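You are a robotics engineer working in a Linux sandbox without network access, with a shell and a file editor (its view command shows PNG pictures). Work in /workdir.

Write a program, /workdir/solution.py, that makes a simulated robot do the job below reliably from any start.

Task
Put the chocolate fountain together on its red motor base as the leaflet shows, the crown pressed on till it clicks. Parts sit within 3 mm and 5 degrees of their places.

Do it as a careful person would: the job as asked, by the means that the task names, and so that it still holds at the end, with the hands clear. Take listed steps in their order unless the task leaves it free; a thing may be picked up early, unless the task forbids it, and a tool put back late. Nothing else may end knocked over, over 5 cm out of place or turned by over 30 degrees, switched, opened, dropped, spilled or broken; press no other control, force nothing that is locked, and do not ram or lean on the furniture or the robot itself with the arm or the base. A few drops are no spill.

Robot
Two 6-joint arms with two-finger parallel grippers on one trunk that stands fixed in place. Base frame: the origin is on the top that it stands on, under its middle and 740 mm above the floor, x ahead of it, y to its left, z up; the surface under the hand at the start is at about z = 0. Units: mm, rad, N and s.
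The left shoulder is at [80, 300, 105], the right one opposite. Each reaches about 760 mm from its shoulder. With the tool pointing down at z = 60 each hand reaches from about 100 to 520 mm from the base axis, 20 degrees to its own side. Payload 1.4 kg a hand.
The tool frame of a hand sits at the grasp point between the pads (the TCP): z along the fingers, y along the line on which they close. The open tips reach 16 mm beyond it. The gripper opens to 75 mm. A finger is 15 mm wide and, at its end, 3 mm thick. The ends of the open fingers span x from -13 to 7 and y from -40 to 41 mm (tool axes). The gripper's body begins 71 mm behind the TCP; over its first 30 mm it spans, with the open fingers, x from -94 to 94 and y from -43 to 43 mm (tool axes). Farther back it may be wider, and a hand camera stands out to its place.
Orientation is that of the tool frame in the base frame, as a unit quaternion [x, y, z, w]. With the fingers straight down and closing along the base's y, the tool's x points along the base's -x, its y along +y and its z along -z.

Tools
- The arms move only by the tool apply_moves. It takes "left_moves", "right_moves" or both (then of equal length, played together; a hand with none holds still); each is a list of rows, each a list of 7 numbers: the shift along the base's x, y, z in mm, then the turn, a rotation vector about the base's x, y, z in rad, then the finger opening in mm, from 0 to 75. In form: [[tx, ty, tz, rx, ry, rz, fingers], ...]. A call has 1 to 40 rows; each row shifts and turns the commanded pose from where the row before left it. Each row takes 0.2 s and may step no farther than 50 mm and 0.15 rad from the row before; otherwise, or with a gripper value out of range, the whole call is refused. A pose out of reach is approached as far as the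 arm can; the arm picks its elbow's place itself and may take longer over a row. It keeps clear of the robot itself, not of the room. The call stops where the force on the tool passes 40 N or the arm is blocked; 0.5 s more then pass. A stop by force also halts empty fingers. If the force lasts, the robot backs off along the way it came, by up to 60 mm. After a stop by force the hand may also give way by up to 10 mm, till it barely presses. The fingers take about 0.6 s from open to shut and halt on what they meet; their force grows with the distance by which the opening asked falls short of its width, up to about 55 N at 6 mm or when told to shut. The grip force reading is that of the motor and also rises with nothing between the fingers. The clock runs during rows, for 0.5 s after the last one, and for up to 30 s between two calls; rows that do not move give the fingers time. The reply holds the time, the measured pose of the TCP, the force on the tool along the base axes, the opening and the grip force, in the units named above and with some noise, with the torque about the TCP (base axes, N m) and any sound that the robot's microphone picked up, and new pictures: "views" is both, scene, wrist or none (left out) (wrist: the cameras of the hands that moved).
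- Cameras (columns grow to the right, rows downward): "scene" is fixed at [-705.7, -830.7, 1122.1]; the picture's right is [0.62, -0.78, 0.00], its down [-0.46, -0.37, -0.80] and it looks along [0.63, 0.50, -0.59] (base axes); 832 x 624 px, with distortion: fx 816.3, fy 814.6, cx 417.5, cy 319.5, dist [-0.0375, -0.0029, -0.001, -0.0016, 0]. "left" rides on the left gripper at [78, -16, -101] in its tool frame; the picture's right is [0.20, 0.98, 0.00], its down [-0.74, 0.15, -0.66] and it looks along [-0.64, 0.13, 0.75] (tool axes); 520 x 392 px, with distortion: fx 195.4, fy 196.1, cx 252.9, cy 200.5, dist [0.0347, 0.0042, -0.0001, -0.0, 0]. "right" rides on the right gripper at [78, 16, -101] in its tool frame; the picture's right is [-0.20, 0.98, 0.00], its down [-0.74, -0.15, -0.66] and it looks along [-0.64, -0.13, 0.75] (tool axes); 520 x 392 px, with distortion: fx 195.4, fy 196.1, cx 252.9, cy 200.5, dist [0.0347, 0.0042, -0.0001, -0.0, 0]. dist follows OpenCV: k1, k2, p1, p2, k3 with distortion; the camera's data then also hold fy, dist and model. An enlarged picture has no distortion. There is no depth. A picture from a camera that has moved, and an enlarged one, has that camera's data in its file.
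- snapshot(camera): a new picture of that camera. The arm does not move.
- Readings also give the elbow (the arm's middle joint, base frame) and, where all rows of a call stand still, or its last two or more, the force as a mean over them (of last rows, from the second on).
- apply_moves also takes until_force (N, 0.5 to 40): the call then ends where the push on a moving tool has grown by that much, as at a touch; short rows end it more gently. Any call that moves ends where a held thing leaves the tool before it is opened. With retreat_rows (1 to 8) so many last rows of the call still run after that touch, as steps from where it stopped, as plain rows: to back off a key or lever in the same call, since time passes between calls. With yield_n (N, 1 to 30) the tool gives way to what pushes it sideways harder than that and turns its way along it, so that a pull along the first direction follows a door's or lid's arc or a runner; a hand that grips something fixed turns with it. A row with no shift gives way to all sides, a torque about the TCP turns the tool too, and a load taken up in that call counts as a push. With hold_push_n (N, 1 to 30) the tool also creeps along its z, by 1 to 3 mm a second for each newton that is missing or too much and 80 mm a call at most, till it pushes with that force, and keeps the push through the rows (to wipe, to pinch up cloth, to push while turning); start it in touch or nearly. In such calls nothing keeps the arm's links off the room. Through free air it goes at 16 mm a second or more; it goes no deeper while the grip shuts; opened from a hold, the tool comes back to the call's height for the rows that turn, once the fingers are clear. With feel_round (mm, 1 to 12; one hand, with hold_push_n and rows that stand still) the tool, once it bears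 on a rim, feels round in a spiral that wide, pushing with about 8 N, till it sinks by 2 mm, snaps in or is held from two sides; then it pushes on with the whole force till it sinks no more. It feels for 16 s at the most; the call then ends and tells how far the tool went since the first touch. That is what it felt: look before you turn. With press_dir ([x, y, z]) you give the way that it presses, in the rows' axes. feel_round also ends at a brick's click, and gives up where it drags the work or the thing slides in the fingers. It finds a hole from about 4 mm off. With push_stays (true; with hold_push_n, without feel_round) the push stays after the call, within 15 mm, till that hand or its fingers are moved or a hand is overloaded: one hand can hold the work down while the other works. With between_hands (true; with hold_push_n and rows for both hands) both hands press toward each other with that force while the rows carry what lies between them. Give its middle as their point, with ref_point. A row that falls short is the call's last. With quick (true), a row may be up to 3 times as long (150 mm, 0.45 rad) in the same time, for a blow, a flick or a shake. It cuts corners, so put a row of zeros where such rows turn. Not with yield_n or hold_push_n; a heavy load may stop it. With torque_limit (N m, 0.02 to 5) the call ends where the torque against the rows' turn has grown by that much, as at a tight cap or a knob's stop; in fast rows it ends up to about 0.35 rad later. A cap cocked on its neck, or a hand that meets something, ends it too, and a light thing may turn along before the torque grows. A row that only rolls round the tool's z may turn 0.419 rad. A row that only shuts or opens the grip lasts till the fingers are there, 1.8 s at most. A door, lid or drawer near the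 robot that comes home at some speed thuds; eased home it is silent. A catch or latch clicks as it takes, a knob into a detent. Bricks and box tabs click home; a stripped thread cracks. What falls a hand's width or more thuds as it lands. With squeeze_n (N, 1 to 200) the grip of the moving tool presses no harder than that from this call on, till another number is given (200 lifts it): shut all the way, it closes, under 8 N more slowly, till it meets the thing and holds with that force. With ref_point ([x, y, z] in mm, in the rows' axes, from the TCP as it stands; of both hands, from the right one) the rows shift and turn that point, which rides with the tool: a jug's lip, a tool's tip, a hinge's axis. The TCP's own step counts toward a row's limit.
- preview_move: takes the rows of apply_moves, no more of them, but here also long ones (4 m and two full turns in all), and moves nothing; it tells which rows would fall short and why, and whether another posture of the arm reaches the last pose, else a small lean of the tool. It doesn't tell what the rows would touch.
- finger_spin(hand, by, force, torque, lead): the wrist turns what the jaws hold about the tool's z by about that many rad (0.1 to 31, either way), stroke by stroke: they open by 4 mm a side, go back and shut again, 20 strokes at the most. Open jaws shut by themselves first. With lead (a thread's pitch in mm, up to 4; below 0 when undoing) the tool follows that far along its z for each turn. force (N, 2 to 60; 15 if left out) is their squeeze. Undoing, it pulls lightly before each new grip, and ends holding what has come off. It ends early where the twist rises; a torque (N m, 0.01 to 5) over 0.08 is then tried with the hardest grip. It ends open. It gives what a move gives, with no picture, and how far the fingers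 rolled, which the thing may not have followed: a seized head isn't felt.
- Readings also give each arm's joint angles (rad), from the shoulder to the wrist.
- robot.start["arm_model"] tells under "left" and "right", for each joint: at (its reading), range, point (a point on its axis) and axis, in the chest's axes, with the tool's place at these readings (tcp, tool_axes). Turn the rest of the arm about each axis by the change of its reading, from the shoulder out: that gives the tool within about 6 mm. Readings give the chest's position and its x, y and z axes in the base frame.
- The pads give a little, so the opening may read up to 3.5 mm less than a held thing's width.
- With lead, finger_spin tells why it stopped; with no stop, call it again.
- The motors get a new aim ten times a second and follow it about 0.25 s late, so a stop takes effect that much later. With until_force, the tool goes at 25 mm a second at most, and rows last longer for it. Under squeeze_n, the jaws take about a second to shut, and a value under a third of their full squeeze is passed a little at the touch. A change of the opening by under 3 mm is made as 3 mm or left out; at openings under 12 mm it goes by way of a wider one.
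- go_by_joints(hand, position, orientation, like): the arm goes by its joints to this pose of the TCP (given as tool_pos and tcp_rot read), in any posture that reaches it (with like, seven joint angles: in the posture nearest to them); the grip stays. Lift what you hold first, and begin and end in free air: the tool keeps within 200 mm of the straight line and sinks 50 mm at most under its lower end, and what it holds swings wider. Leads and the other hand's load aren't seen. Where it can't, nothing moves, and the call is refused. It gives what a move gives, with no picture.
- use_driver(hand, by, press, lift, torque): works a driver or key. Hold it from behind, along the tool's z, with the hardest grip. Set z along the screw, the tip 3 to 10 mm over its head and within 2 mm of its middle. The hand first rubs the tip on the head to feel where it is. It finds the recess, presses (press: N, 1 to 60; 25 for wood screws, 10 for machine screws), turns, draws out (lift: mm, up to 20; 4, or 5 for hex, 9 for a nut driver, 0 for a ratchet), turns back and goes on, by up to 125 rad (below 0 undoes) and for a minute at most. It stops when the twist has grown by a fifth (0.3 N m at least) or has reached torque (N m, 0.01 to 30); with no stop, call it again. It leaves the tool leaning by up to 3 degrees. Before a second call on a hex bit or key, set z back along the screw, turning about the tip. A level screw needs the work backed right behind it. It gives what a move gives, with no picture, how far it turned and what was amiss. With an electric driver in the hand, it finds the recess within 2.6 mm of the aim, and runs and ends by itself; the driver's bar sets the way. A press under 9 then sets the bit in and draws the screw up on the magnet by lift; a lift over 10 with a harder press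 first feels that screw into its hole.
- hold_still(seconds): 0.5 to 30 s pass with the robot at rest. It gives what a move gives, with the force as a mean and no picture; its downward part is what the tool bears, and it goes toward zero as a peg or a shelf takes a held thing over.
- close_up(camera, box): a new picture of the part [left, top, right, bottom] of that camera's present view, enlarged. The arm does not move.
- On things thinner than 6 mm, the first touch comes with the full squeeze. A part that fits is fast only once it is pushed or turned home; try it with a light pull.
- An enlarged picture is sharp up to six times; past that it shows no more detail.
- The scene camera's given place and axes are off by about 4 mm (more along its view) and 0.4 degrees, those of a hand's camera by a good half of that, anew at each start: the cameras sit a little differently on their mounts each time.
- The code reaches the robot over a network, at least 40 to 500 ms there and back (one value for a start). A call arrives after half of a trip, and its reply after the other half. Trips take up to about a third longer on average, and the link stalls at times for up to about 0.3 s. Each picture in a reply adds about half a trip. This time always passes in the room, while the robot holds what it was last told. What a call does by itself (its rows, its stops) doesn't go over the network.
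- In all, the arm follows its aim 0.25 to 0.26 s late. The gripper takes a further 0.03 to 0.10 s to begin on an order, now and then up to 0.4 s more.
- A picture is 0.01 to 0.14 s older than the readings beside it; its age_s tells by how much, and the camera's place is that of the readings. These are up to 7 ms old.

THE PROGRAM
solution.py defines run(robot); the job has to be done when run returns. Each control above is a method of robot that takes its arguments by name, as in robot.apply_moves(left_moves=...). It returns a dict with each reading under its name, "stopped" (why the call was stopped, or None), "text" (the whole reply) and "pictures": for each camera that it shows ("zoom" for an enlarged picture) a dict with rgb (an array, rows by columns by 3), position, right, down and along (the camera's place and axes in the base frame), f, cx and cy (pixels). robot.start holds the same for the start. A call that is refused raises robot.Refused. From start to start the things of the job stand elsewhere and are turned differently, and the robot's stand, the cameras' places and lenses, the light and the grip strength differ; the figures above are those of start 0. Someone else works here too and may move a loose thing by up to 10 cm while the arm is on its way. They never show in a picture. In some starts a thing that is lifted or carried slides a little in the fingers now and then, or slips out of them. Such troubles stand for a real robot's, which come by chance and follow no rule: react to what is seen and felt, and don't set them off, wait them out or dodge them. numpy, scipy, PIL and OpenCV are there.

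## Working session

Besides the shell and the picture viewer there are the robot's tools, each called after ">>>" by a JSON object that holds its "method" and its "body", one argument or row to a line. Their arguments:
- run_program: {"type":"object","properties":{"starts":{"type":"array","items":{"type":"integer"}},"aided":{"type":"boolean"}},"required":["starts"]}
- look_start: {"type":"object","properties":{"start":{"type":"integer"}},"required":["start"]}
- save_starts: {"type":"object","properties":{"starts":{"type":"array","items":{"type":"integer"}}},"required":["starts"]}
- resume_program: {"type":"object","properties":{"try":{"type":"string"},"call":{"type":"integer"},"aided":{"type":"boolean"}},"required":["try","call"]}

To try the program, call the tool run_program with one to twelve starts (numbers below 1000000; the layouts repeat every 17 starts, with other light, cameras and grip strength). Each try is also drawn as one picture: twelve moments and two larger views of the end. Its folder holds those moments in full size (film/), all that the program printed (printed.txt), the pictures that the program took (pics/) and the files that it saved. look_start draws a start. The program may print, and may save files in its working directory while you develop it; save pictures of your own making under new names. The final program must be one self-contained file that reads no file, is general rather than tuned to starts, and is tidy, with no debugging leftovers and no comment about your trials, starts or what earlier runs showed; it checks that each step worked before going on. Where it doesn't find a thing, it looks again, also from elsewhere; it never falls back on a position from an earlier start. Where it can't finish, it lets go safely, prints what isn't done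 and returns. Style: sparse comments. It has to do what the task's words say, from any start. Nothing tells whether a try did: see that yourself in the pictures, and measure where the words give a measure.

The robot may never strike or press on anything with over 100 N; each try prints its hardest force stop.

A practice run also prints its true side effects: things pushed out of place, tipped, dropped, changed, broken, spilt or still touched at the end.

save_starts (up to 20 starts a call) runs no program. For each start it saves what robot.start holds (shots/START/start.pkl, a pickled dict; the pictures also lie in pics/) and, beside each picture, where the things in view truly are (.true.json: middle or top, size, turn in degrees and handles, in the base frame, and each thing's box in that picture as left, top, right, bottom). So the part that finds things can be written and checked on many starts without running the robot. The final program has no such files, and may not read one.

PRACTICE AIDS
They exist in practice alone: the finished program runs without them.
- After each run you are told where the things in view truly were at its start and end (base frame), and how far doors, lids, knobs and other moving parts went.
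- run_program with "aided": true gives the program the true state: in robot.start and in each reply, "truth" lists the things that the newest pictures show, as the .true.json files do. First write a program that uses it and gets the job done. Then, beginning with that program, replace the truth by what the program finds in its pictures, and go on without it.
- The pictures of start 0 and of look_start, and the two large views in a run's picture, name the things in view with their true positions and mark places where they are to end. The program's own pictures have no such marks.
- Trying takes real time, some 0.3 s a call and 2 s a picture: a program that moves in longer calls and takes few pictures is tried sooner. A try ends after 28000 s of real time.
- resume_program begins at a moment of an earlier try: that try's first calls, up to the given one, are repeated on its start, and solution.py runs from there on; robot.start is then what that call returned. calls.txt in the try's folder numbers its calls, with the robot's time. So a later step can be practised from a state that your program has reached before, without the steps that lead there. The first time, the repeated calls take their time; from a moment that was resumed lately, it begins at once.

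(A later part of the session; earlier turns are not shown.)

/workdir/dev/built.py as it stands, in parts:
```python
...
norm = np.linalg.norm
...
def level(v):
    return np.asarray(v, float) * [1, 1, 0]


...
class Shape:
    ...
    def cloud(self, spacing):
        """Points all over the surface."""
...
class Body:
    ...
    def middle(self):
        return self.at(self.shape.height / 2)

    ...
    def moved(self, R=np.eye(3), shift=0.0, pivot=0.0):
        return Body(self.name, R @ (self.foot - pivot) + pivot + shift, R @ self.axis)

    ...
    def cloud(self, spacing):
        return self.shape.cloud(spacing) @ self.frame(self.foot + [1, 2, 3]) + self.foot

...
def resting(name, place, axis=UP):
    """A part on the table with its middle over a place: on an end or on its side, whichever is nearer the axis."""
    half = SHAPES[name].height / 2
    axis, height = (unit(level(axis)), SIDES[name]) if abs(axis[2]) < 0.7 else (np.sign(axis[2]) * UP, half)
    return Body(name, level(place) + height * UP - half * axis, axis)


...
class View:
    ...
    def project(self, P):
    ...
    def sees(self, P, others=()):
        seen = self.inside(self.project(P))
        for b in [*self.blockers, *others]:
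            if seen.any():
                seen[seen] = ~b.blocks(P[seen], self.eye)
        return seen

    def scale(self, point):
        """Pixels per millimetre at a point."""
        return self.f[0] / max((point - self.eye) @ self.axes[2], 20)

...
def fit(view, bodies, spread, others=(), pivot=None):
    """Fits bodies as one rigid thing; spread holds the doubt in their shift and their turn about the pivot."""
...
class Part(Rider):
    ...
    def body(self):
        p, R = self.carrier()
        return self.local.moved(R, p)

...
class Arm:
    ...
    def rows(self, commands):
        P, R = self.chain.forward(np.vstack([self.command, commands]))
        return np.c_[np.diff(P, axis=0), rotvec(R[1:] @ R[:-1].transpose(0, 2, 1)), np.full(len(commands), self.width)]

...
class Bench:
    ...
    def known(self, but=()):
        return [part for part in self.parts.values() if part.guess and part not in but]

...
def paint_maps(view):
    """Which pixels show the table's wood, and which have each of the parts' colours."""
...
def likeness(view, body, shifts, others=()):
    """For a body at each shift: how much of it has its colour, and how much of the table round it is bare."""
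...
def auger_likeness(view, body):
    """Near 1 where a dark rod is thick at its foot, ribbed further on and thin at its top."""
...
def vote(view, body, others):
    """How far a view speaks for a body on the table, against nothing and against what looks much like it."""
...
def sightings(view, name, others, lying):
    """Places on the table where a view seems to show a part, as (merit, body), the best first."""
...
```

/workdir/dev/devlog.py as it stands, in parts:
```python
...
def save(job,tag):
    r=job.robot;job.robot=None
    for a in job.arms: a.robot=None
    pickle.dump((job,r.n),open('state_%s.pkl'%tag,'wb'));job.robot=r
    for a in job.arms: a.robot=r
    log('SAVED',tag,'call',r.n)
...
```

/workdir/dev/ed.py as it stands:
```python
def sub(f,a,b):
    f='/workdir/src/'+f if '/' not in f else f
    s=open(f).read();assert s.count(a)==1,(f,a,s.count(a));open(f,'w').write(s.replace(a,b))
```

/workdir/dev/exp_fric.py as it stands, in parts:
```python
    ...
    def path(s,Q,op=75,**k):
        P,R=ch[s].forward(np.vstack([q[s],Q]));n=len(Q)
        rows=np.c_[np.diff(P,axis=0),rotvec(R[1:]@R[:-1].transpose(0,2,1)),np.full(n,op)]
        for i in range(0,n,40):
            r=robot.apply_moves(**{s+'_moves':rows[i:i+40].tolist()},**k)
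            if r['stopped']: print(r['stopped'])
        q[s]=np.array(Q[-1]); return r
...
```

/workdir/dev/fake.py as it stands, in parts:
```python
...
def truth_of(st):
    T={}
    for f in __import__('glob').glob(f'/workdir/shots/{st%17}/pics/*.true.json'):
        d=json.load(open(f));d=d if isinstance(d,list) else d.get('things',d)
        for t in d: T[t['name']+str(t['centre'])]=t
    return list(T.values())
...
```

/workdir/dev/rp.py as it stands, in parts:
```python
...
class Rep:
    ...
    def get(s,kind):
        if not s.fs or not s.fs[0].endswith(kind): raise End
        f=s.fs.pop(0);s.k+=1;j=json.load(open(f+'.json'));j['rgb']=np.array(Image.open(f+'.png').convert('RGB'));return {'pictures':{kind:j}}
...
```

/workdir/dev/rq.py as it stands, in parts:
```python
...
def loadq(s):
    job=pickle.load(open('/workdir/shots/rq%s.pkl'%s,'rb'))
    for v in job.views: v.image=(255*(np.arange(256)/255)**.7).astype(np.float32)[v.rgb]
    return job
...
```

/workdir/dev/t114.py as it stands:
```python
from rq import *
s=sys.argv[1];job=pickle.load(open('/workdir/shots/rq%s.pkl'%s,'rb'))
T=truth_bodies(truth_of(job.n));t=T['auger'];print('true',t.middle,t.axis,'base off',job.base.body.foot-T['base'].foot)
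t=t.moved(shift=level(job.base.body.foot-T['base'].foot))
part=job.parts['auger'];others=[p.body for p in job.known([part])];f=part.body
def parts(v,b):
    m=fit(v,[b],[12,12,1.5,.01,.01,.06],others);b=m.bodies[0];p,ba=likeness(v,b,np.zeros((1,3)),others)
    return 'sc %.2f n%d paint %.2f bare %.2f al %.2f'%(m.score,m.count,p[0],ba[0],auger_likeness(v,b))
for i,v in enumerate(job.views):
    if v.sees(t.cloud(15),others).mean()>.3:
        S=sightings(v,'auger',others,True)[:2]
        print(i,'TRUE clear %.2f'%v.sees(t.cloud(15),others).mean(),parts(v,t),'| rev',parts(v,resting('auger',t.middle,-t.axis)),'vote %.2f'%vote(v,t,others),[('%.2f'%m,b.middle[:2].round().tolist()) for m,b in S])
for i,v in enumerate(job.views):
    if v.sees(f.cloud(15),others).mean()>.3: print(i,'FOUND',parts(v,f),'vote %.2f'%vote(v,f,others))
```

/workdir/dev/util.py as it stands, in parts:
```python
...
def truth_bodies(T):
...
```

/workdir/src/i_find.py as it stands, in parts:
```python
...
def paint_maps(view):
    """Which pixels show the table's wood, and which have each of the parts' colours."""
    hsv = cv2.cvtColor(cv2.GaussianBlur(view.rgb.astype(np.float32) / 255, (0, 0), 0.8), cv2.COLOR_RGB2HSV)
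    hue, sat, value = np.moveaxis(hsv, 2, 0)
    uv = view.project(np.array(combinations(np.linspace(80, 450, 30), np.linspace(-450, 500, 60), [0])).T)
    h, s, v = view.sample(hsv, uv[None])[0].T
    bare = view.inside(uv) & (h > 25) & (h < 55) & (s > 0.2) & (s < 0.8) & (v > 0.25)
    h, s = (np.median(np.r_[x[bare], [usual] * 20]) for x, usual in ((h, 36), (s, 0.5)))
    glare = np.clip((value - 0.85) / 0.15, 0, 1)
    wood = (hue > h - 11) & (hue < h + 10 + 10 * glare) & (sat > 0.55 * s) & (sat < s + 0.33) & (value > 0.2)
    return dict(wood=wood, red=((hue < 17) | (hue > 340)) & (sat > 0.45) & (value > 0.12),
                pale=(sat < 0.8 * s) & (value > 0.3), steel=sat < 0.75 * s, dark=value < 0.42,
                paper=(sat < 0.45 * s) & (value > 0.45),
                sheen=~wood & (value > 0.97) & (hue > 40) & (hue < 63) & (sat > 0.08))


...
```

View /workdir/pics/a.png

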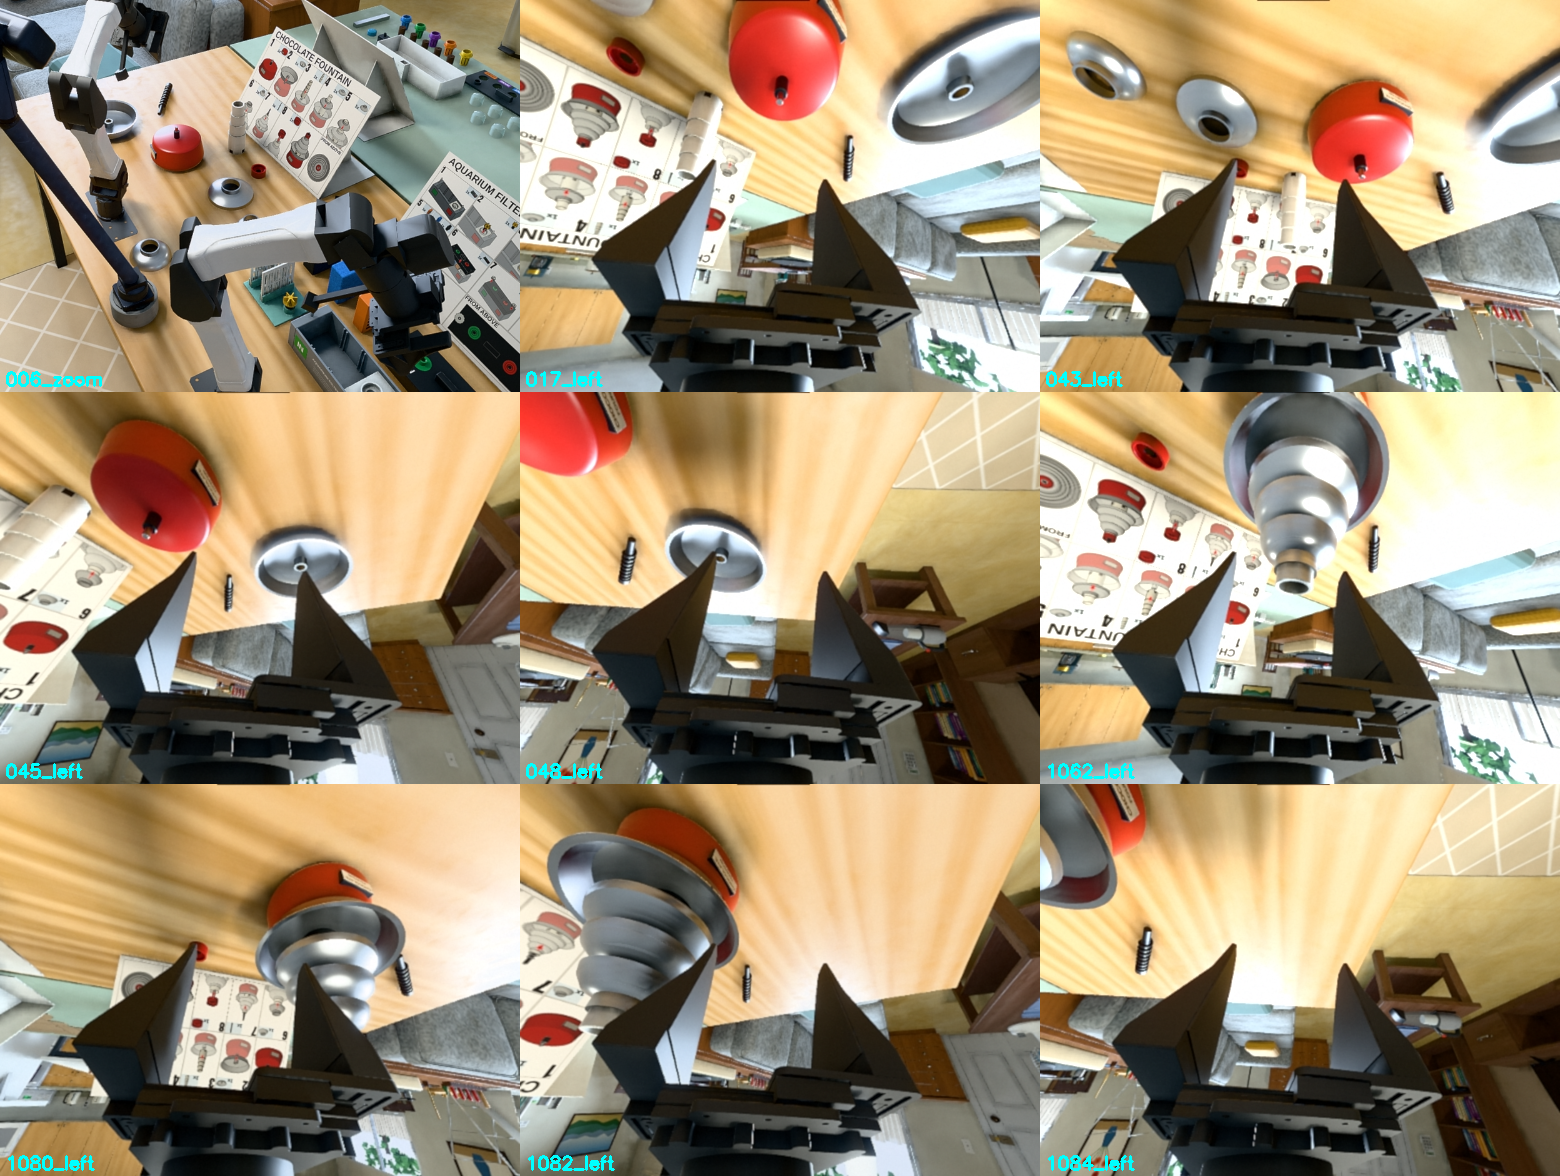

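```bash
cd /workdir/dev && cat rq.py; cat par.sh; cat fake.py | head -80; ls ../shots | head -100 | tr '\n' ' '; ls -d ../runs/*/pics | wc -l; ls -d ../runs/*/pics | tr '\n' ' '
```

```text
# replay a run's survey; keep job + map
from rp import *
def replay_run(d,cls=None):
    r=Rep(d);job=Job(r);views=[]
    _c=job.chart
    def chart(v): views.append(v);_c(v)
    job.chart=chart
    job.sup={};_i=job.identify;t0=time.time()
    def ident(part,views,clues):
        b=_i(part,views,clues);job.sup[part.name]=(b[0],len(views));return b
    job.identify=ident
    try: job.survey()
    except End: job.sup['OUT']=(0,0)
    del job.chart,job.identify;job.t=time.time()-t0
    job.robot=None
    for a in job.arms: a.robot=None
    job.views=views;[v.__dict__.pop('image') for v in views];job.n=r.n
    return job
def loadq(s):
    job=pickle.load(open('/workdir/shots/rq%s.pkl'%s,'rb'))
    for v in job.views: v.image=(255*(np.arange(256)/255)**.7).astype(np.float32)[v.rgb]
    return job
def draw(job,name,k=4):
    H=np.zeros(TABLE.shape[:2]);px=lambda P:np.rint((P[:,1::-1]-[-850,-60])/5).astype(int)
    u=px(job.clutter);np.maximum.at(H,(u[:,1],u[:,0]),job.clutter[:,2]);H=cv2.dilate(H,np.ones((2,2)))
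    im=np.dstack([np.clip(H*.9,0,255)]*3).astype(np.uint8);im[(H==0)&(job.bare>0)]=(0,70,0)
    im=cv2.resize(im,None,fx=k,fy=k,interpolation=0);px=lambda P:np.rint((P[:,1::-1]-[-852.5,-62.5])/5*k).astype(int)
    for t in truth_of(job.n):
        if t['name'] in NAMES: continue
        c=np.array(t['centre']);g=np.array([(1,1,0),(1,-1,0),(-1,-1,0),(-1,1,0)])*t['size']/2@about(UP,rad(t['yaw'])).T+c
        cv2.polylines(im,[px(g)],True,(255,0,0))
    for p in job.known():
        for u in px(p.body.cloud(4)): im[u[1],u[0]]=(0,160,255)
    Image.fromarray(im[::-1,::-1]).save('/workdir/pics/%s.png'%name);return im[::-1,::-1]
if __name__=='__main__':
    Arm.follow=nofollow
    for a in sys.argv[1:]:
        job=replay_run(sorted(glob.glob('/workdir/runs/0[45]*_start'+a+'/pics/006_zoom.png'))[0][:-18])
        pickle.dump(job,open('/workdir/shots/rq%s.pkl'%a,'wb'));draw(job,'rq'+a)
        T=truth_bodies(truth_of(job.n))
        print(a,' '.join('%s %s'%(n[:4],'%.0f%s'%(norm(p.body.middle-T[n].middle),'!'*int(p.body.axis@T[n].axis<.99)) if p.guess and n in T else 'NONE') for n,p in job.parts.items() if not p.guess or n not in T or p.body.axis@T[n].axis<.99 or norm(p.body.middle-T[n].middle)>17),' '.join('%s %.2f@%d'%(n[:3],*v) for n,v in job.sup.items() if v[0]<.5),'%.0fs'%job.t,len(job.views),flush=True)
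#!/bin/bash
# par.sh script args... : split args over two procs
s=$1;shift;a=();b=();i=0
for x in "$@"; do if ((i++%2)); then b+=($x); else a+=($x); fi; done
export OMP_NUM_THREADS=1 OPENBLAS_NUM_THREADS=1
python $s ${a[@]} >/tmp/pa.txt 2>&1 & python $s ${b[@]} >/tmp/pb.txt 2>&1; wait; cat /tmp/pa.txt /tmp/pb.txt | sort -s -n -k1,1
from util import *
def clutter_from_truth(T):
    out=[]
    for t in T:
        if t['name'] in NAMES: continue
        c=np.array(t['centre']);s=np.array(t['size'])
        g=np.array(combinations(*[np.linspace(-v/2,v/2,int(v/12)+2) for v in s])).T
        if 'leaflet' in t['name']: g=g[g[:,1]+s[1]/2>=(g[:,2]+s[2]/2)*.55]
        out.append(g@about(UP,rad(t['yaw'])).T+c)
    return np.vstack(out)
def truth_of(st):
    T={}
    for f in __import__('glob').glob(f'/workdir/shots/{st%17}/pics/*.true.json'):
        d=json.load(open(f));d=d if isinstance(d,list) else d.get('things',d)
        for t in d: T[t['name']+str(t['centre'])]=t
    return list(T.values())
def init_truth(job,T):
    for n,b in truth_bodies(T).items():
        if n=='basin': b.foot[2]=.9
        job.parts[n].put(b,G['Part'].LYING if n=='auger' else G['Part'].STANDING,1.5)
    job.clutter=clutter_from_truth(T)
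class Fake:
    def __init__(s,st): s.start=pickle.load(open(f'/workdir/shots/{st}/start.pkl','rb'))
def nofollow(self,path,free=True): self.q=path[-1];self.command=self.q
if __name__=='__main__':
  Arm.follow=nofollow
  for st in range(17):
    job=Job(Fake(st));init_truth(job,truth_of(st));t0=time.time();out=[]
    try:
      for a in job.arms: job.park(a)
    except Trouble as e: out.append(str(e))
    for n,step in STEPS.items():
        part=job.parts[n]
        if not part.guess: out.append(n+':?');continue
        pl=job.plan(part)
        if pl:
            arm,tilt=pl;m1=job.best_grasp(arm,part.body,tilt,job.space(arm,[part]))[0];m2,R,line=job.best_placing(arm,held(n,tilt),job.space(arm,[part],job.stack[0].body.foot))
            out.append('%s:%s%d(%.1f,%.1f)'%(n,arm.side[0],np.degrees(tilt)+.5,m1,m2))
        else: out.append(n+':NONE')
        part.put(Body(n,job.parts[step.support].body.at(step.seat)),Part.STACKED,1)
    print(st,' '.join(out),'%.0fs'%(time.time()-t0))
0 1 10 100 101 102 103 104 105 106 107 108 109 11 110 111 112 113 114 115 116 117 118 119 12 120 13 14 15 16 2 3 34 35 36 37 38 39 4 40 41 44 5 50 51 52 53 54 55 58 59 6 60 61 62 63 64 65 66 67 68 69 7 70 71 72 73 74 75 76 77 78 79 8 80 81 82 83 84 85 86 87 88 9 90 91 97 98 99 job17.pkl job18.pkl job19.pkl job20.pkl job21.pkl job22.pkl job23.pkl job24.pkl job25.pkl job26.pkl job27.pkl 28
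../runs/002_start0/pics ../runs/003_start3/pics ../runs/060_start114/pics ../runs/060_start115/pics ../runs/061_start121/pics ../runs/061_start122/pics ../runs/061_start123/pics ../runs/061_start124/pics ../runs/061_start125/pics ../runs/061_start126/pics ../runs/061_start127/pics ../runs/061_start128/pics ../runs/061_start129/pics ../runs/061_start130/pics ../runs/061_start131/pics ../runs/061_start132/pics ../runs/062_start133/pics ../runs/062_start134/pics ../runs/062_start135/pics ../runs/062_start136/pics ../runs/062_start137/pics ../runs/062_start138/pics ../runs/062_start139/pics ../runs/062_start140/pics ../runs/062_start141/pics ../runs/062_start142/pics ../runs/062_start143/pics ../runs/062_start144/pics 
```

```bash
cd /workdir/dev && cat rp.py; cat load.py; ls ../shots/109; free -g
```

```text
from fake import *
import glob,os
class End(Exception): pass
class Rep:
    def __init__(s,d):
        s.n=int(d.split('start')[1]);s.start=pickle.load(open('/workdir/shots/%d/start.pkl'%s.n,'rb'))
        fs=sorted(glob.glob(d+'/pics/*.json'),key=lambda f:int(f.split('/')[-1].split('_')[0]))[3:]
        s.fs=[f[:-5] for f in fs][:24];s.k=0
    def get(s,kind):
        if not s.fs or not s.fs[0].endswith(kind): raise End
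        f=s.fs.pop(0);s.k+=1;j=json.load(open(f+'.json'));j['rgb']=np.array(Image.open(f+'.png').convert('RGB'));return {'pictures':{kind:j}}
    def snapshot(s,camera): return s.get(camera)
    def close_up(s,camera,box): return s.get('zoom')
def run(d):
    r=Rep(d);job=Job(r);T=truth_bodies(truth_of(r.n));log={n:[] for n in SHAPES};t0=time.time();false={n:0 for n in SHAPES}
    _id=job.identify
    def ident(part,views,clues,fallen):
        b=_id(part,views,clues,fallen);t=T.get(part.name)
        ok=lambda x:t is not None and norm(x.middle-t.middle)<30 and x.axis@t.axis>.9
        log[part.name]=[r.k if b[0]>.2 else '-',max([sum(v) for x,v in clues if ok(x)],default=-9)];false[part.name]=max([false[part.name]]+[sum(v) for x,v in clues if not ok(x)]);return b
    job.identify=ident
    try: job.survey()
    except End: pass
    print(r.n,'pics',r.k,' '.join('%s@%s:%.2f%s%s'%(n[:3],*log[n],'/%.2f'%false[n] if false[n]>.05 else '',' WRONG' if p.guess and n in T and (norm(p.body.middle-T[n].middle)>15 or p.body.axis@T[n].axis<.9) else '') for n,p in job.parts.items()),'%.0fs'%(time.time()-t0),flush=True)
if __name__=='__main__':
    Arm.follow=nofollow
    for a in sys.argv[1:]: run(glob.glob('/workdir/runs/*'+a)[-1] if '_' in a else sorted(glob.glob('/workdir/runs/044_start'+a))[0])
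import glob,sys,types
def lib():
    m=sys.modules['lib']=types.ModuleType('lib')
    for f in sorted(glob.glob('/workdir/src/[a-z]_*.py')): exec(compile(open(f).read(),f,'exec'),m.__dict__)
    return m.__dict__
pics
start.pkl
               total        used        free      shared  buff/cache   available
Mem:               3           0           3           0           0           3
Swap:              0           0           0
```

>>> {"method": "save_starts", "body": {
  "starts": [121,122,123,124,125,126,127,128,129,130,131,132,133,134,135,136,137,138,139,140]
}}

```text
shots/121: start.pkl, pics/000_scene.true.json, pics/000_right.true.json, pics/000_left.true.json
shots/122: start.pkl, pics/000_scene.true.json, pics/000_right.true.json, pics/000_left.true.json
shots/123: start.pkl, pics/000_scene.true.json, pics/000_right.true.json, pics/000_left.true.json
shots/124: start.pkl, pics/000_scene.true.json, pics/000_right.true.json, pics/000_left.true.json
shots/125: start.pkl, pics/000_scene.true.json, pics/000_right.true.json, pics/000_left.true.json
shots/126: start.pkl, pics/000_scene.true.json, pics/000_right.true.json, pics/000_left.true.json
shots/127: start.pkl, pics/000_scene.true.json, pics/000_right.true.json, pics/000_left.true.json
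shots/128: start.pkl, pics/000_scene.true.json, pics/000_right.true.json, pics/000_left.true.json
shots/129: start.pkl, pics/000_scene.true.json, pics/000_right.true.json, pics/000_left.true.json
shots/130: start.pkl, pics/000_scene.true.json, pics/000_right.true.json, pics/000_left.true.json
shots/131: start.pkl, pics/000_scene.true.json, pics/000_right.true.json, pics/000_left.true.json
shots/132: start.pkl, pics/000_scene.true.json, pics/000_right.true.json, pics/000_left.true.json
shots/133: start.pkl, pics/000_scene.true.json, pics/000_right.true.json, pics/000_left.true.json
shots/134: start.pkl, pics/000_scene.true.json, pics/000_right.true.json, pics/000_left.true.json
shots/135: start.pkl, pics/000_scene.true.json, pics/000_right.true.json, pics/000_left.true.json
shots/136: start.pkl, pics/000_scene.true.json, pics/000_right.true.json, pics/000_left.true.json
shots/137: start.pkl, pics/000_scene.true.json, pics/000_right.true.json, pics/000_left.true.json
shots/138: start.pkl, pics/000_scene.true.json, pics/000_right.true.json, pics/000_left.true.json
shots/139: start.pkl, pics/000_scene.true.json, pics/000_right.true.json, pics/000_left.true.json
shots/140: start.pkl, pics/000_scene.true.json, pics/000_right.true.json, pics/000_left.true.json
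```

>>> {"method": "save_starts", "body": {
  "starts": [141,142,143,144]
}}

```text
shots/141: start.pkl, pics/000_scene.true.json, pics/000_right.true.json, pics/000_left.true.json
shots/142: start.pkl, pics/000_scene.true.json, pics/000_right.true.json, pics/000_left.true.json
shots/143: start.pkl, pics/000_scene.true.json, pics/000_right.true.json, pics/000_left.true.json
shots/144: start.pkl, pics/000_scene.true.json, pics/000_right.true.json, pics/000_left.true.json
```

```bash
cd /workdir/dev && sed -i "s#/workdir/runs/0\[45\]\*_start'+a+'/pics/006_zoom.png'))\[0\]\[:-18\]#/workdir/runs/0[6-9]*_start'+a+'/pics/000_left.png'))[0][:-18]#" rq.py && grep -n "glob.glob" rq.py && time ./par.sh rq.py 114 115 $(seq 121 144)
```

```text
38:        job=replay_run(sorted(glob.glob('/workdir/runs/0[6-9]*_start'+a+'/pics/000_left.png'))[0][:-18])
Still running in the background as job /tmp/bash_jobs.1000/97a2e0ad25ac (pid 6823).
```

```bash
cat /tmp/bash_jobs.1000/97a2e0ad25ac/stdout /tmp/bash_jobs.1000/97a2e0ad25ac/stderr; cd /workdir/dev; sed -i "s#job=pickle.load(open('/workdir/shots/rq%s.pkl'%s,'rb'))#job=loadq(s)#" t114.py; python t114.py 137 2>&1 | tail -30
```

```text
38:        job=replay_run(sorted(glob.glob('/workdir/runs/0[6-9]*_start'+a+'/pics/000_left.png'))[0][:-18])
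114   88s 22
115   114s 22
121   51s 22
122   62s 22
123   73s 22
124   75s 21
125   82s 22
126   64s 22
127   66s 22
128   58s 22
129   48s 22
130   107s 22
131   57s 22
132   100s 22
133 medi 17 smal 18 crow 18  82s 22
134 crow NONE  66s 22
135   66s 22
136   80s 22
137 auge NONE bas 0.25@22 aug 0.01@22 184s 22
138   64s 22
139   60s 22
140   65s 22
141   56s 22
142   52s 22
143   64s 22
144   85s 22

real	16m33.924s
user	32m21.979s
sys	0m5.634s
true [387. 683.  11.] [-0.59 -0.81  0.  ] base off [11.43  6.81 -0.  ]
Traceback (most recent call last):
  File "/workdir/dev/t114.py", line 5, in <module>
    part=job.parts['auger'];others=[p.body for p in job.known([part])];f=part.body
                                                                         ^^^^^^^^^
  File "/workdir/src/e_belief.py", line 106, in body
    return self.local.moved(R, p)
           ^^^^^^^^^^
  File "/workdir/src/e_belief.py", line 101, in local
    return self.guess.moved(*self.correction())
           ^^^^^^^^^^^^^^^^
AttributeError: 'NoneType' object has no attribute 'moved'
```

```bash
cd /workdir/dev; cat > t137.py <<'EOF'
from rq import *
s=sys.argv[1];job=loadq(s)
T=truth_bodies(truth_of(job.n))
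for name in sys.argv[2:]:
  t=T[name].moved(shift=level(job.base.body.foot-T['base'].foot));print(name)
  part=job.parts[name];others=[p.body for p in job.known([part])]
  def parts(v,b):
    m=fit(v,[b],[12,12,1.5,.01,.01,.06] if b.lying else [7,7,3,.01,.01,.01],others);b=m.bodies[0];p,ba=likeness(v,b,np.zeros((1,3)),others)
    return 'sc %.2f n%d paint %.2f bare %.2f al %.2f'%(m.score,m.count,p[0],ba[0],auger_likeness(v,b))
  for i,v in enumerate(job.views):
    if v.sees(t.cloud(15),others).mean()>.3:
        S=sightings(v,name,others,name=='auger')[:2]
        print(i,'s%.2f clear %.2f'%(v.scale(t.middle),v.sees(t.cloud(15),others).mean()),parts(v,t),'| rev '+parts(v,resting('auger',t.middle,-t.axis)) if name=='auger' else '','vote %.2f'%vote(v,t,others),[('%.2f'%m,b.middle[:2].round().tolist()) for m,b in S])
EOF
python t137.py 137 auger base
python - <<'EOF'
import sys;sys.path.insert(0,'/workdir/dev')
from rq import *
job=loadq(137);rows=[]
for i in (0,4,15):
    v=job.views[i];m=paint_maps(v);im=np.zeros_like(v.rgb);im[m['wood']]=(0,140,0);im[m['sheen']]=(0,0,255);im[m['dark']]+=np.uint8((200,0,0));im[m['paper']&~m['sheen']]=(200,200,200)
    rows.append(np.vstack([cv2.resize(x,(560,420)) for x in (v.rgb,im)]))
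Image.fromarray(np.hstack(rows)).save('/workdir/pics/a.png')
EOF
```

```text
auger
0 s0.51 clear 1.00 sc 0.76 n80 paint 0.53 bare 0.33 al 0.56 | rev sc 0.54 n90 paint 0.73 bare 0.39 al 0.92 vote -0.12 [('0.38', [264.0, -258.0]), ('0.34', [400.0, 703.0])]
4 s0.42 clear 1.00 sc 0.70 n72 paint 0.47 bare 0.50 al 0.36 | rev sc 0.60 n82 paint 0.60 bare 0.50 al 0.92 vote -0.12 [('0.52', [401.0, 694.0]), ('0.21', [424.0, 727.0])]
5 s0.21 clear 0.63 sc 0.77 n26 paint 0.35 bare 0.00 al 0.11 | rev sc 0.77 n24 paint 0.33 bare 0.00 al 0.16 vote 0.00 [('0.19', [451.0, 256.0]), ('0.16', [519.0, -9.0])]
6 s0.51 clear 1.00 sc 0.78 n80 paint 0.53 bare 0.33 al 0.74 | rev sc 0.59 n90 paint 0.73 bare 0.33 al 0.59 vote -0.07 [('0.41', [486.0, -407.0]), ('0.38', [399.0, 692.0])]
9 s0.51 clear 1.00 sc 0.83 n80 paint 0.50 bare 0.33 al 0.77 | rev sc 0.58 n90 paint 0.83 bare 0.39 al 0.92 vote -0.03 [('0.42', [399.0, 692.0]), ('0.35', [664.0, 83.0])]
11 s0.51 clear 1.00 sc 0.80 n80 paint 0.50 bare 0.33 al 0.80 | rev sc 0.59 n88 paint 0.83 bare 0.39 al 0.92 vote -0.03 [('0.43', [399.0, 691.0]), ('0.42', [400.0, 691.0])]
13 s0.45 clear 1.00 sc 0.80 n74 paint 0.40 bare 0.44 al 0.34 | rev sc 0.63 n80 paint 0.63 bare 0.50 al 0.31 vote -0.12 [('0.36', [421.0, 727.0]), ('0.22', [397.0, 693.0])]
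14 s0.39 clear 1.00 sc 0.79 n68 paint 0.47 bare 1.00 al 0.40 | rev sc 0.52 n78 paint 0.50 bare 1.00 al 0.74 vote -0.12 [('0.43', [406.0, 703.0]), ('0.26', [423.0, 728.0])]
15 s0.48 clear 1.00 sc 0.82 n76 paint 0.53 bare 1.00 al 0.28 | rev sc 0.59 n84 paint 0.47 bare 1.00 al 0.23 vote -0.12 [('0.29', [385.0, 675.0]), ('0.23', [398.0, 693.0])]
17 s0.51 clear 1.00 sc 0.78 n80 paint 0.47 bare 0.33 al 0.69 | rev sc 0.56 n90 paint 0.80 bare 0.39 al 0.83 vote -0.11 [('0.43', [487.0, -408.0]), ('0.38', [404.0, 698.0])]
18 s0.26 clear 0.44 sc 0.66 n23 paint 0.27 bare 0.00 al 0.12 | rev sc 0.66 n20 paint 0.33 bare 0.00 al 0.22 vote 0.00 [('0.53', [269.0, -300.0]), ('0.40', [593.0, 27.0])]
base
0 s0.58 clear 1.00 sc 0.77 n148 paint 0.83 bare 0.83 al 0.05  vote 0.32 [('0.77', [318.0, 439.0]), ('0.25', [296.0, 386.0])]
3 s1.04 clear 0.40 sc 0.82 n95 paint 0.67 bare 0.78 al 0.04  vote 0.14 []
4 s0.79 clear 0.86 sc 0.80 n143 paint 0.88 bare 0.88 al 0.06  vote 0.35 [('0.80', [319.0, 431.0]), ('0.28', [349.0, 452.0])]
5 s0.30 clear 0.65 sc 0.79 n67 paint 0.74 bare 0.30 al 0.04  vote 0.00 [('0.61', [314.0, 426.0]), ('0.48', [300.0, 394.0])]
6 s0.59 clear 0.89 sc 0.75 n126 paint 0.82 bare 0.67 al 0.05  vote 0.30 [('0.74', [318.0, 431.0]), ('0.27', [291.0, 383.0])]
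9 s0.59 clear 1.00 sc 0.78 n145 paint 0.80 bare 0.83 al 0.06  vote 0.33 [('0.78', [317.0, 431.0]), ('0.24', [296.0, 377.0])]
11 s0.59 clear 0.72 sc 0.79 n107 paint 0.81 bare 0.75 al 0.05  vote 0.34 [('0.79', [316.0, 429.0]), ('0.29', [297.0, 378.0])]
13 s0.68 clear 0.99 sc 0.76 n155 paint 0.87 bare 0.83 al 0.02  vote 0.31 [('0.76', [317.0, 430.0]), ('0.30', [360.0, 454.0])]
14 s0.77 clear 1.00 sc 0.79 n180 paint 0.83 bare 0.67 al 0.07  vote 0.34 [('0.79', [319.0, 430.0]), ('0.27', [303.0, 420.0])]
15 s1.18 clear 0.30 sc 0.83 n72 paint 0.60 bare 0.56 al 0.03  vote 0.05 []
16 s0.28 clear 0.85 sc 0.75 n51 paint 0.70 bare 0.29 al 0.02  vote 0.00 [('0.42', [319.0, 432.0]), ('0.27', [344.0, 390.0])]
17 s0.59 clear 0.91 sc 0.75 n120 paint 0.64 bare 0.50 al 0.02  vote 0.30 [('0.75', [317.0, 430.0]), ('0.28', [296.0, 376.0])]
18 s0.35 clear 0.84 sc 0.66 n89 paint 0.65 bare 0.36 al 0.03  vote 0.02 [('0.47', [318.0, 429.0]), ('0.37', [345.0, 354.0])]
```

View /workdir/pics/a.png

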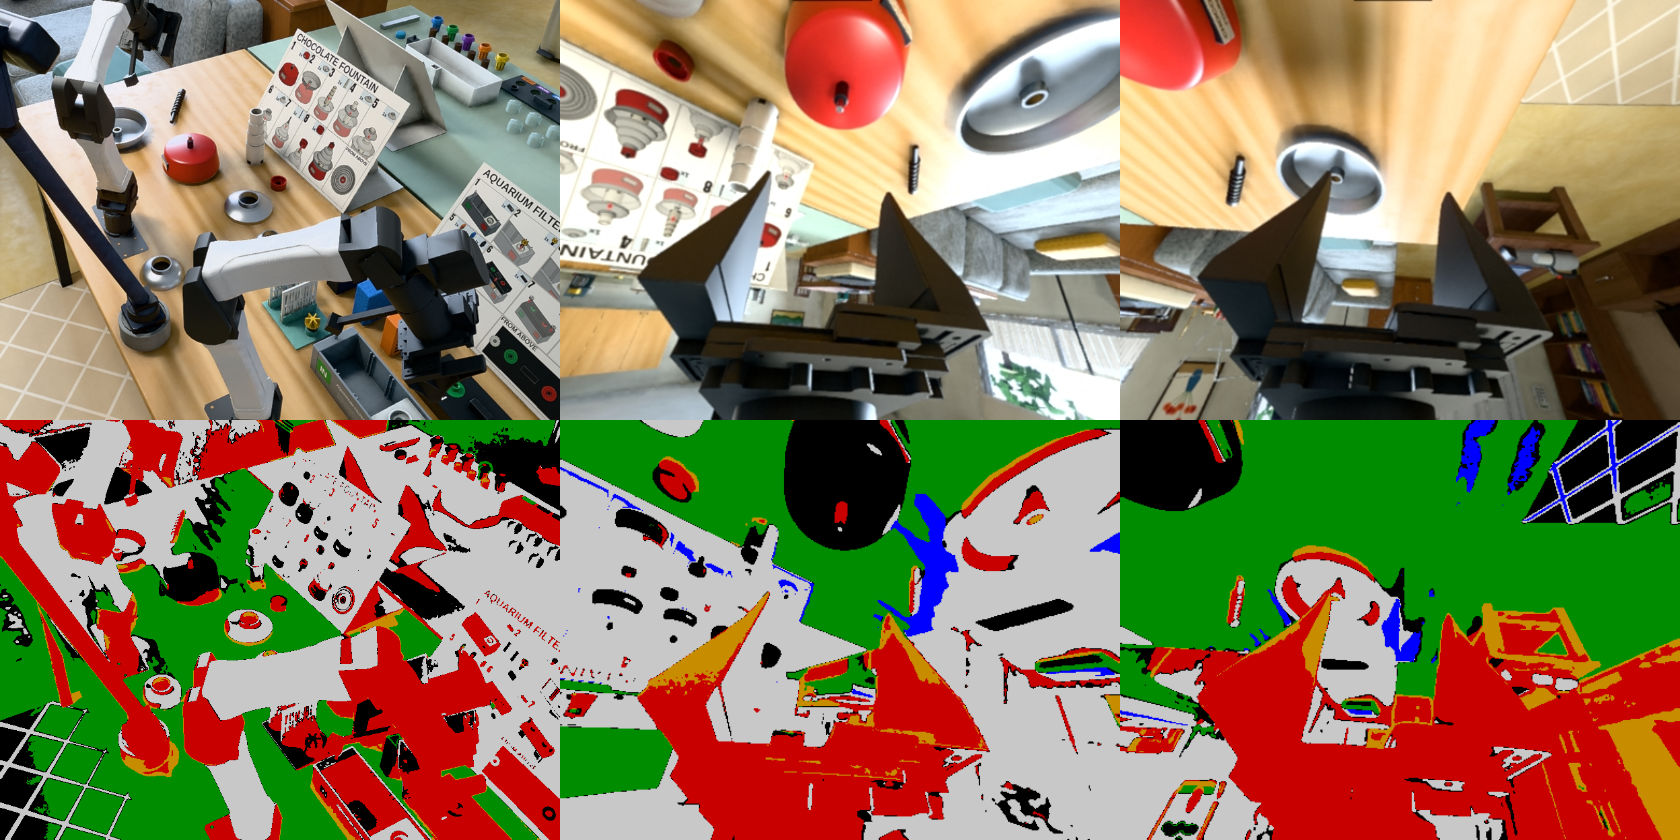

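```bash
cd /workdir/dev; cat > t137b.py <<'EOF'
from rq import *
job=loadq(137);rows=[]
T=truth_bodies(truth_of(job.n));t=T['auger'].moved(shift=level(job.base.body.foot-T['base'].foot))
for i in (0,4,13,14,15):
    v=job.views[i];u=v.project(t.middle).astype(int);sl=np.s_[u[1]-36:u[1]+36,u[0]-25:u[0]+25]
    hsv=cv2.cvtColor(cv2.GaussianBlur(v.rgb.astype(np.float32)/255,(0,0),.8),cv2.COLOR_RGB2HSV);val=hsv[...,2];m=paint_maps(v)
    top=cv2.morphologyEx(val,cv2.MORPH_CLOSE,np.ones((21,21)))
    d1=cv2.morphologyEx(np.uint8(val<.42),cv2.MORPH_CLOSE,np.ones((7,7)))
    d2=cv2.morphologyEx(np.uint8((val<.42)|(val<.62*top)&~m['wood']),cv2.MORPH_CLOSE,np.ones((7,7)))
    g=lambda x:np.dstack([np.uint8(x)*255]*3)
    rows.append(np.vstack([cv2.resize(x[sl],None,fx=4,fy=4,interpolation=0) for x in (v.rgb,g(val<.42),g(d1),g(d2))]))
    print(i,hsv[u[1],u[0]-18],hsv[u[1],u[0]+18])
Image.fromarray(np.hstack(rows)).save('/workdir/pics/a.png')
EOF
python t137b.py
```

```text
0 [24.41  0.11  0.94] [30.37  0.29  0.87]
4 [38.82  0.4   1.  ] [55.33  0.14  1.  ]
13 [36.16  0.46  0.99] [59.61  0.13  1.  ]
14 [35.07  0.41  0.98] [32.63  0.32  0.99]
15 [36.88  0.41  1.  ] [36.51  0.36  1.  ]
```

View /workdir/pics/a.png

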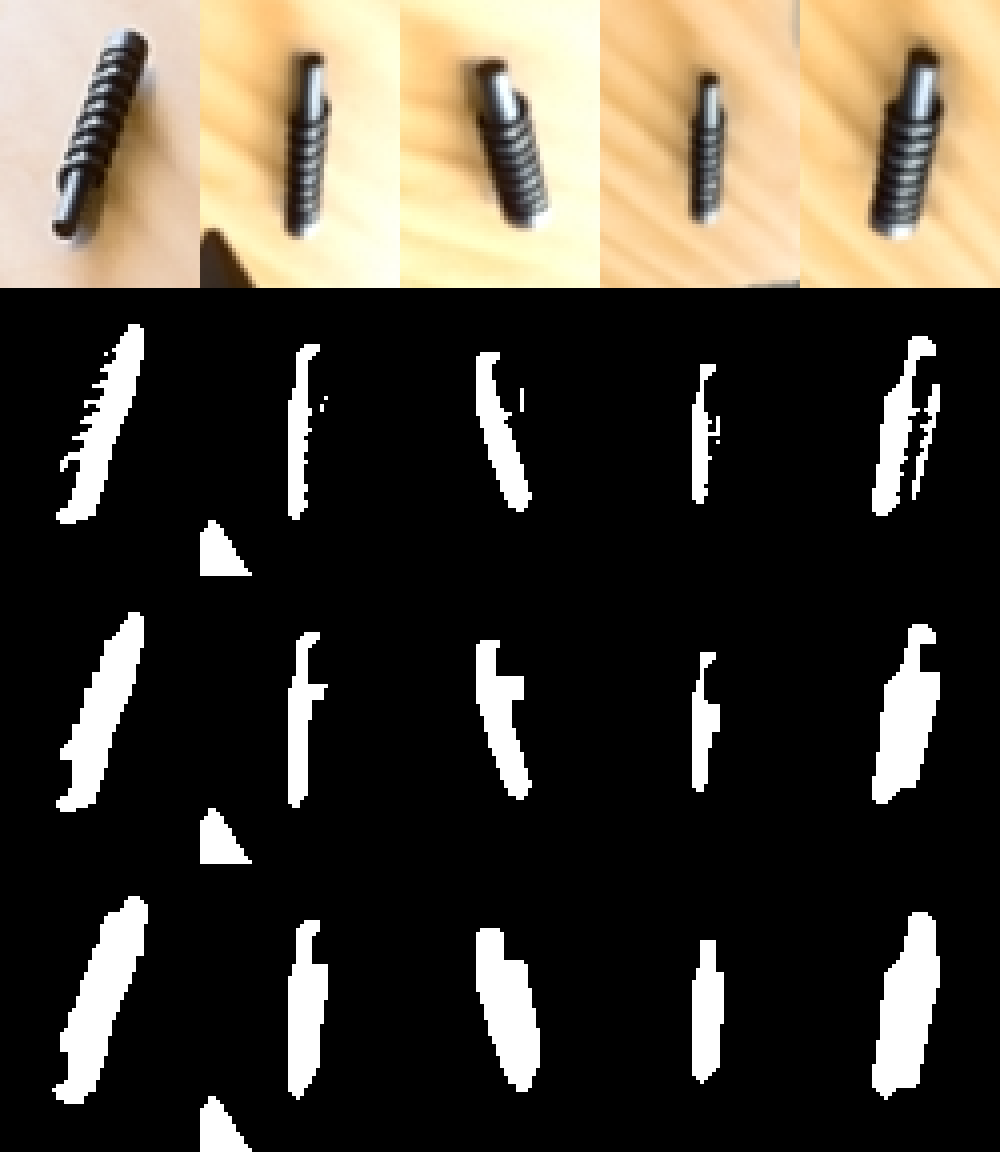

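```bash
cd /workdir/dev; cp -r ../src bak/src_062; cat > taug.py <<'EOF'
from rq import *
import os
for s in sys.argv[1:]:
    job=loadq(s);T=truth_bodies(truth_of(job.n));t=T['auger'].moved(shift=level(job.base.body.foot-T['base'].foot))
    part=job.parts['auger'];others=[p.body for p in job.known([part])]
    if part.guess: t=resting('auger',part.body.middle,part.body.axis)
    fixed=np.array([v.size[0]>600 for v in job.views]);f=lambda V:np.max(V,where=fixed,initial=-1)+np.sum(V,where=~fixed)
    V=np.array([vote(v,t,others) for v in job.views]);W=np.array([vote(v,resting('auger',t.middle,-t.axis),others) for v in job.views])
    out='%s true %.2f (neg %d of %d) rev %.2f'%(s,f(V),(V<0).sum(),(V!=0).sum(),f(W))
    if os.environ.get('FALSE'):
        best=[-9,-9];hit=0
        for k,v in enumerate(job.views[:11]):
            for m,b in sightings(v,'auger',others,True)[:2]:
                if m>.35:
                    if norm(b.middle-t.middle)<30 and b.axis@t.axis>.9: hit+=1
                    elif all(norm(b.middle-o.middle)>40 for o in others):
                        X=np.array([vote(u,b,others) for u in job.views]);best=[max(best[0],f(X)),max(best[1],X.max())]
        out+=' hits %d false %.2f single %.2f'%(hit,*best)
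    print(out,flush=True)
EOF
time ./par.sh taug.py 114 115 $(seq 121 144) > /tmp/old.txt
python - <<'EOF'
from ed import sub
sub('i_find.py','''    return dict(wood=wood, red=''','''    dark = (value < 0.42) | ~wood & (value < 0.62 * cv2.morphologyEx(value, cv2.MORPH_CLOSE, np.ones((21, 21))))
    return dict(wood=wood, red=''')
sub('i_find.py''','''steel=sat < 0.75 * s, dark=value < 0.42,
''','''steel=sat < 0.75 * s,
                dark=cv2.morphologyEx(np.uint8(dark), cv2.MORPH_CLOSE, np.ones((7, 7))),
''')
EOF
./par.sh taug.py 114 115 $(seq 121 144) > /tmp/new.txt; paste /tmp/old.txt /tmp/new.txt
```

```text
114 true 1.28 (neg 2 of 8) rev -0.57	114 true 1.74 (neg 1 of 8) rev -0.57
115 true 1.60 (neg 7 of 14) rev -0.81	115 true 1.60 (neg 7 of 14) rev -0.81
121 true 1.41 (neg 3 of 10) rev -0.33	121 true 1.41 (neg 3 of 10) rev -0.33
122 true 1.98 (neg 0 of 8) rev -0.68	122 true 2.33 (neg 0 of 8) rev -0.68
123 true 1.50 (neg 5 of 11) rev -0.40	123 true 1.46 (neg 5 of 11) rev -0.48
124 true 1.85 (neg 2 of 10) rev -0.60	124 true 1.41 (neg 3 of 10) rev -0.52
125 true 0.75 (neg 2 of 12) rev -0.76	125 true 1.13 (neg 2 of 12) rev -0.67
126 true 1.71 (neg 3 of 14) rev -0.69	126 true 1.67 (neg 3 of 14) rev -0.72
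127 true 0.46 (neg 3 of 11) rev -0.55	127 true 0.46 (neg 6 of 11) rev -0.56
128 true 1.71 (neg 5 of 11) rev -0.49	128 true 1.72 (neg 5 of 11) rev -0.49
129 true 0.97 (neg 4 of 10) rev -0.53	129 true 1.46 (neg 3 of 10) rev -0.50
130 true 0.60 (neg 3 of 6) rev -0.32	130 true 1.06 (neg 1 of 6) rev -0.32
131 true 1.72 (neg 1 of 11) rev -0.60	131 true 1.71 (neg 1 of 11) rev -0.60
132 true 1.90 (neg 7 of 14) rev -0.58	132 true 1.99 (neg 7 of 14) rev -0.60
133 true 1.31 (neg 1 of 10) rev -0.47	133 true 1.33 (neg 1 of 10) rev -0.48
134 true 1.66 (neg 1 of 12) rev -0.51	134 true 1.47 (neg 1 of 12) rev -0.70
135 true 1.41 (neg 2 of 7) rev -0.79	135 true 1.41 (neg 2 of 7) rev -0.81
136 true 0.99 (neg 1 of 9) rev -0.28	136 true 0.88 (neg 3 of 9) rev -0.30
137 true -0.48 (neg 9 of 9) rev -0.20	137 true 1.36 (neg 3 of 9) rev -0.41
138 true 1.44 (neg 0 of 10) rev -0.28	138 true 1.43 (neg 0 of 10) rev -0.45
139 true 2.41 (neg 2 of 8) rev -0.64	139 true 2.85 (neg 0 of 8) rev -0.64
140 true 1.08 (neg 4 of 10) rev -0.27	140 true 1.44 (neg 3 of 10) rev -0.28
141 true 1.59 (neg 0 of 12) rev -0.62	141 true 1.95 (neg 0 of 12) rev -0.54
142 true 1.53 (neg 2 of 12) rev -0.48	142 true 1.54 (neg 2 of 12) rev -0.41
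143 true 2.71 (neg 6 of 14) rev -0.66	143 true 2.36 (neg 2 of 14) rev -0.53
144 true 1.06 (neg 2 of 11) rev -0.51	144 true 1.09 (neg 2 of 11) rev -0.51
real	0m38.232s
user	1m11.319s
sys	0m1.198s
```

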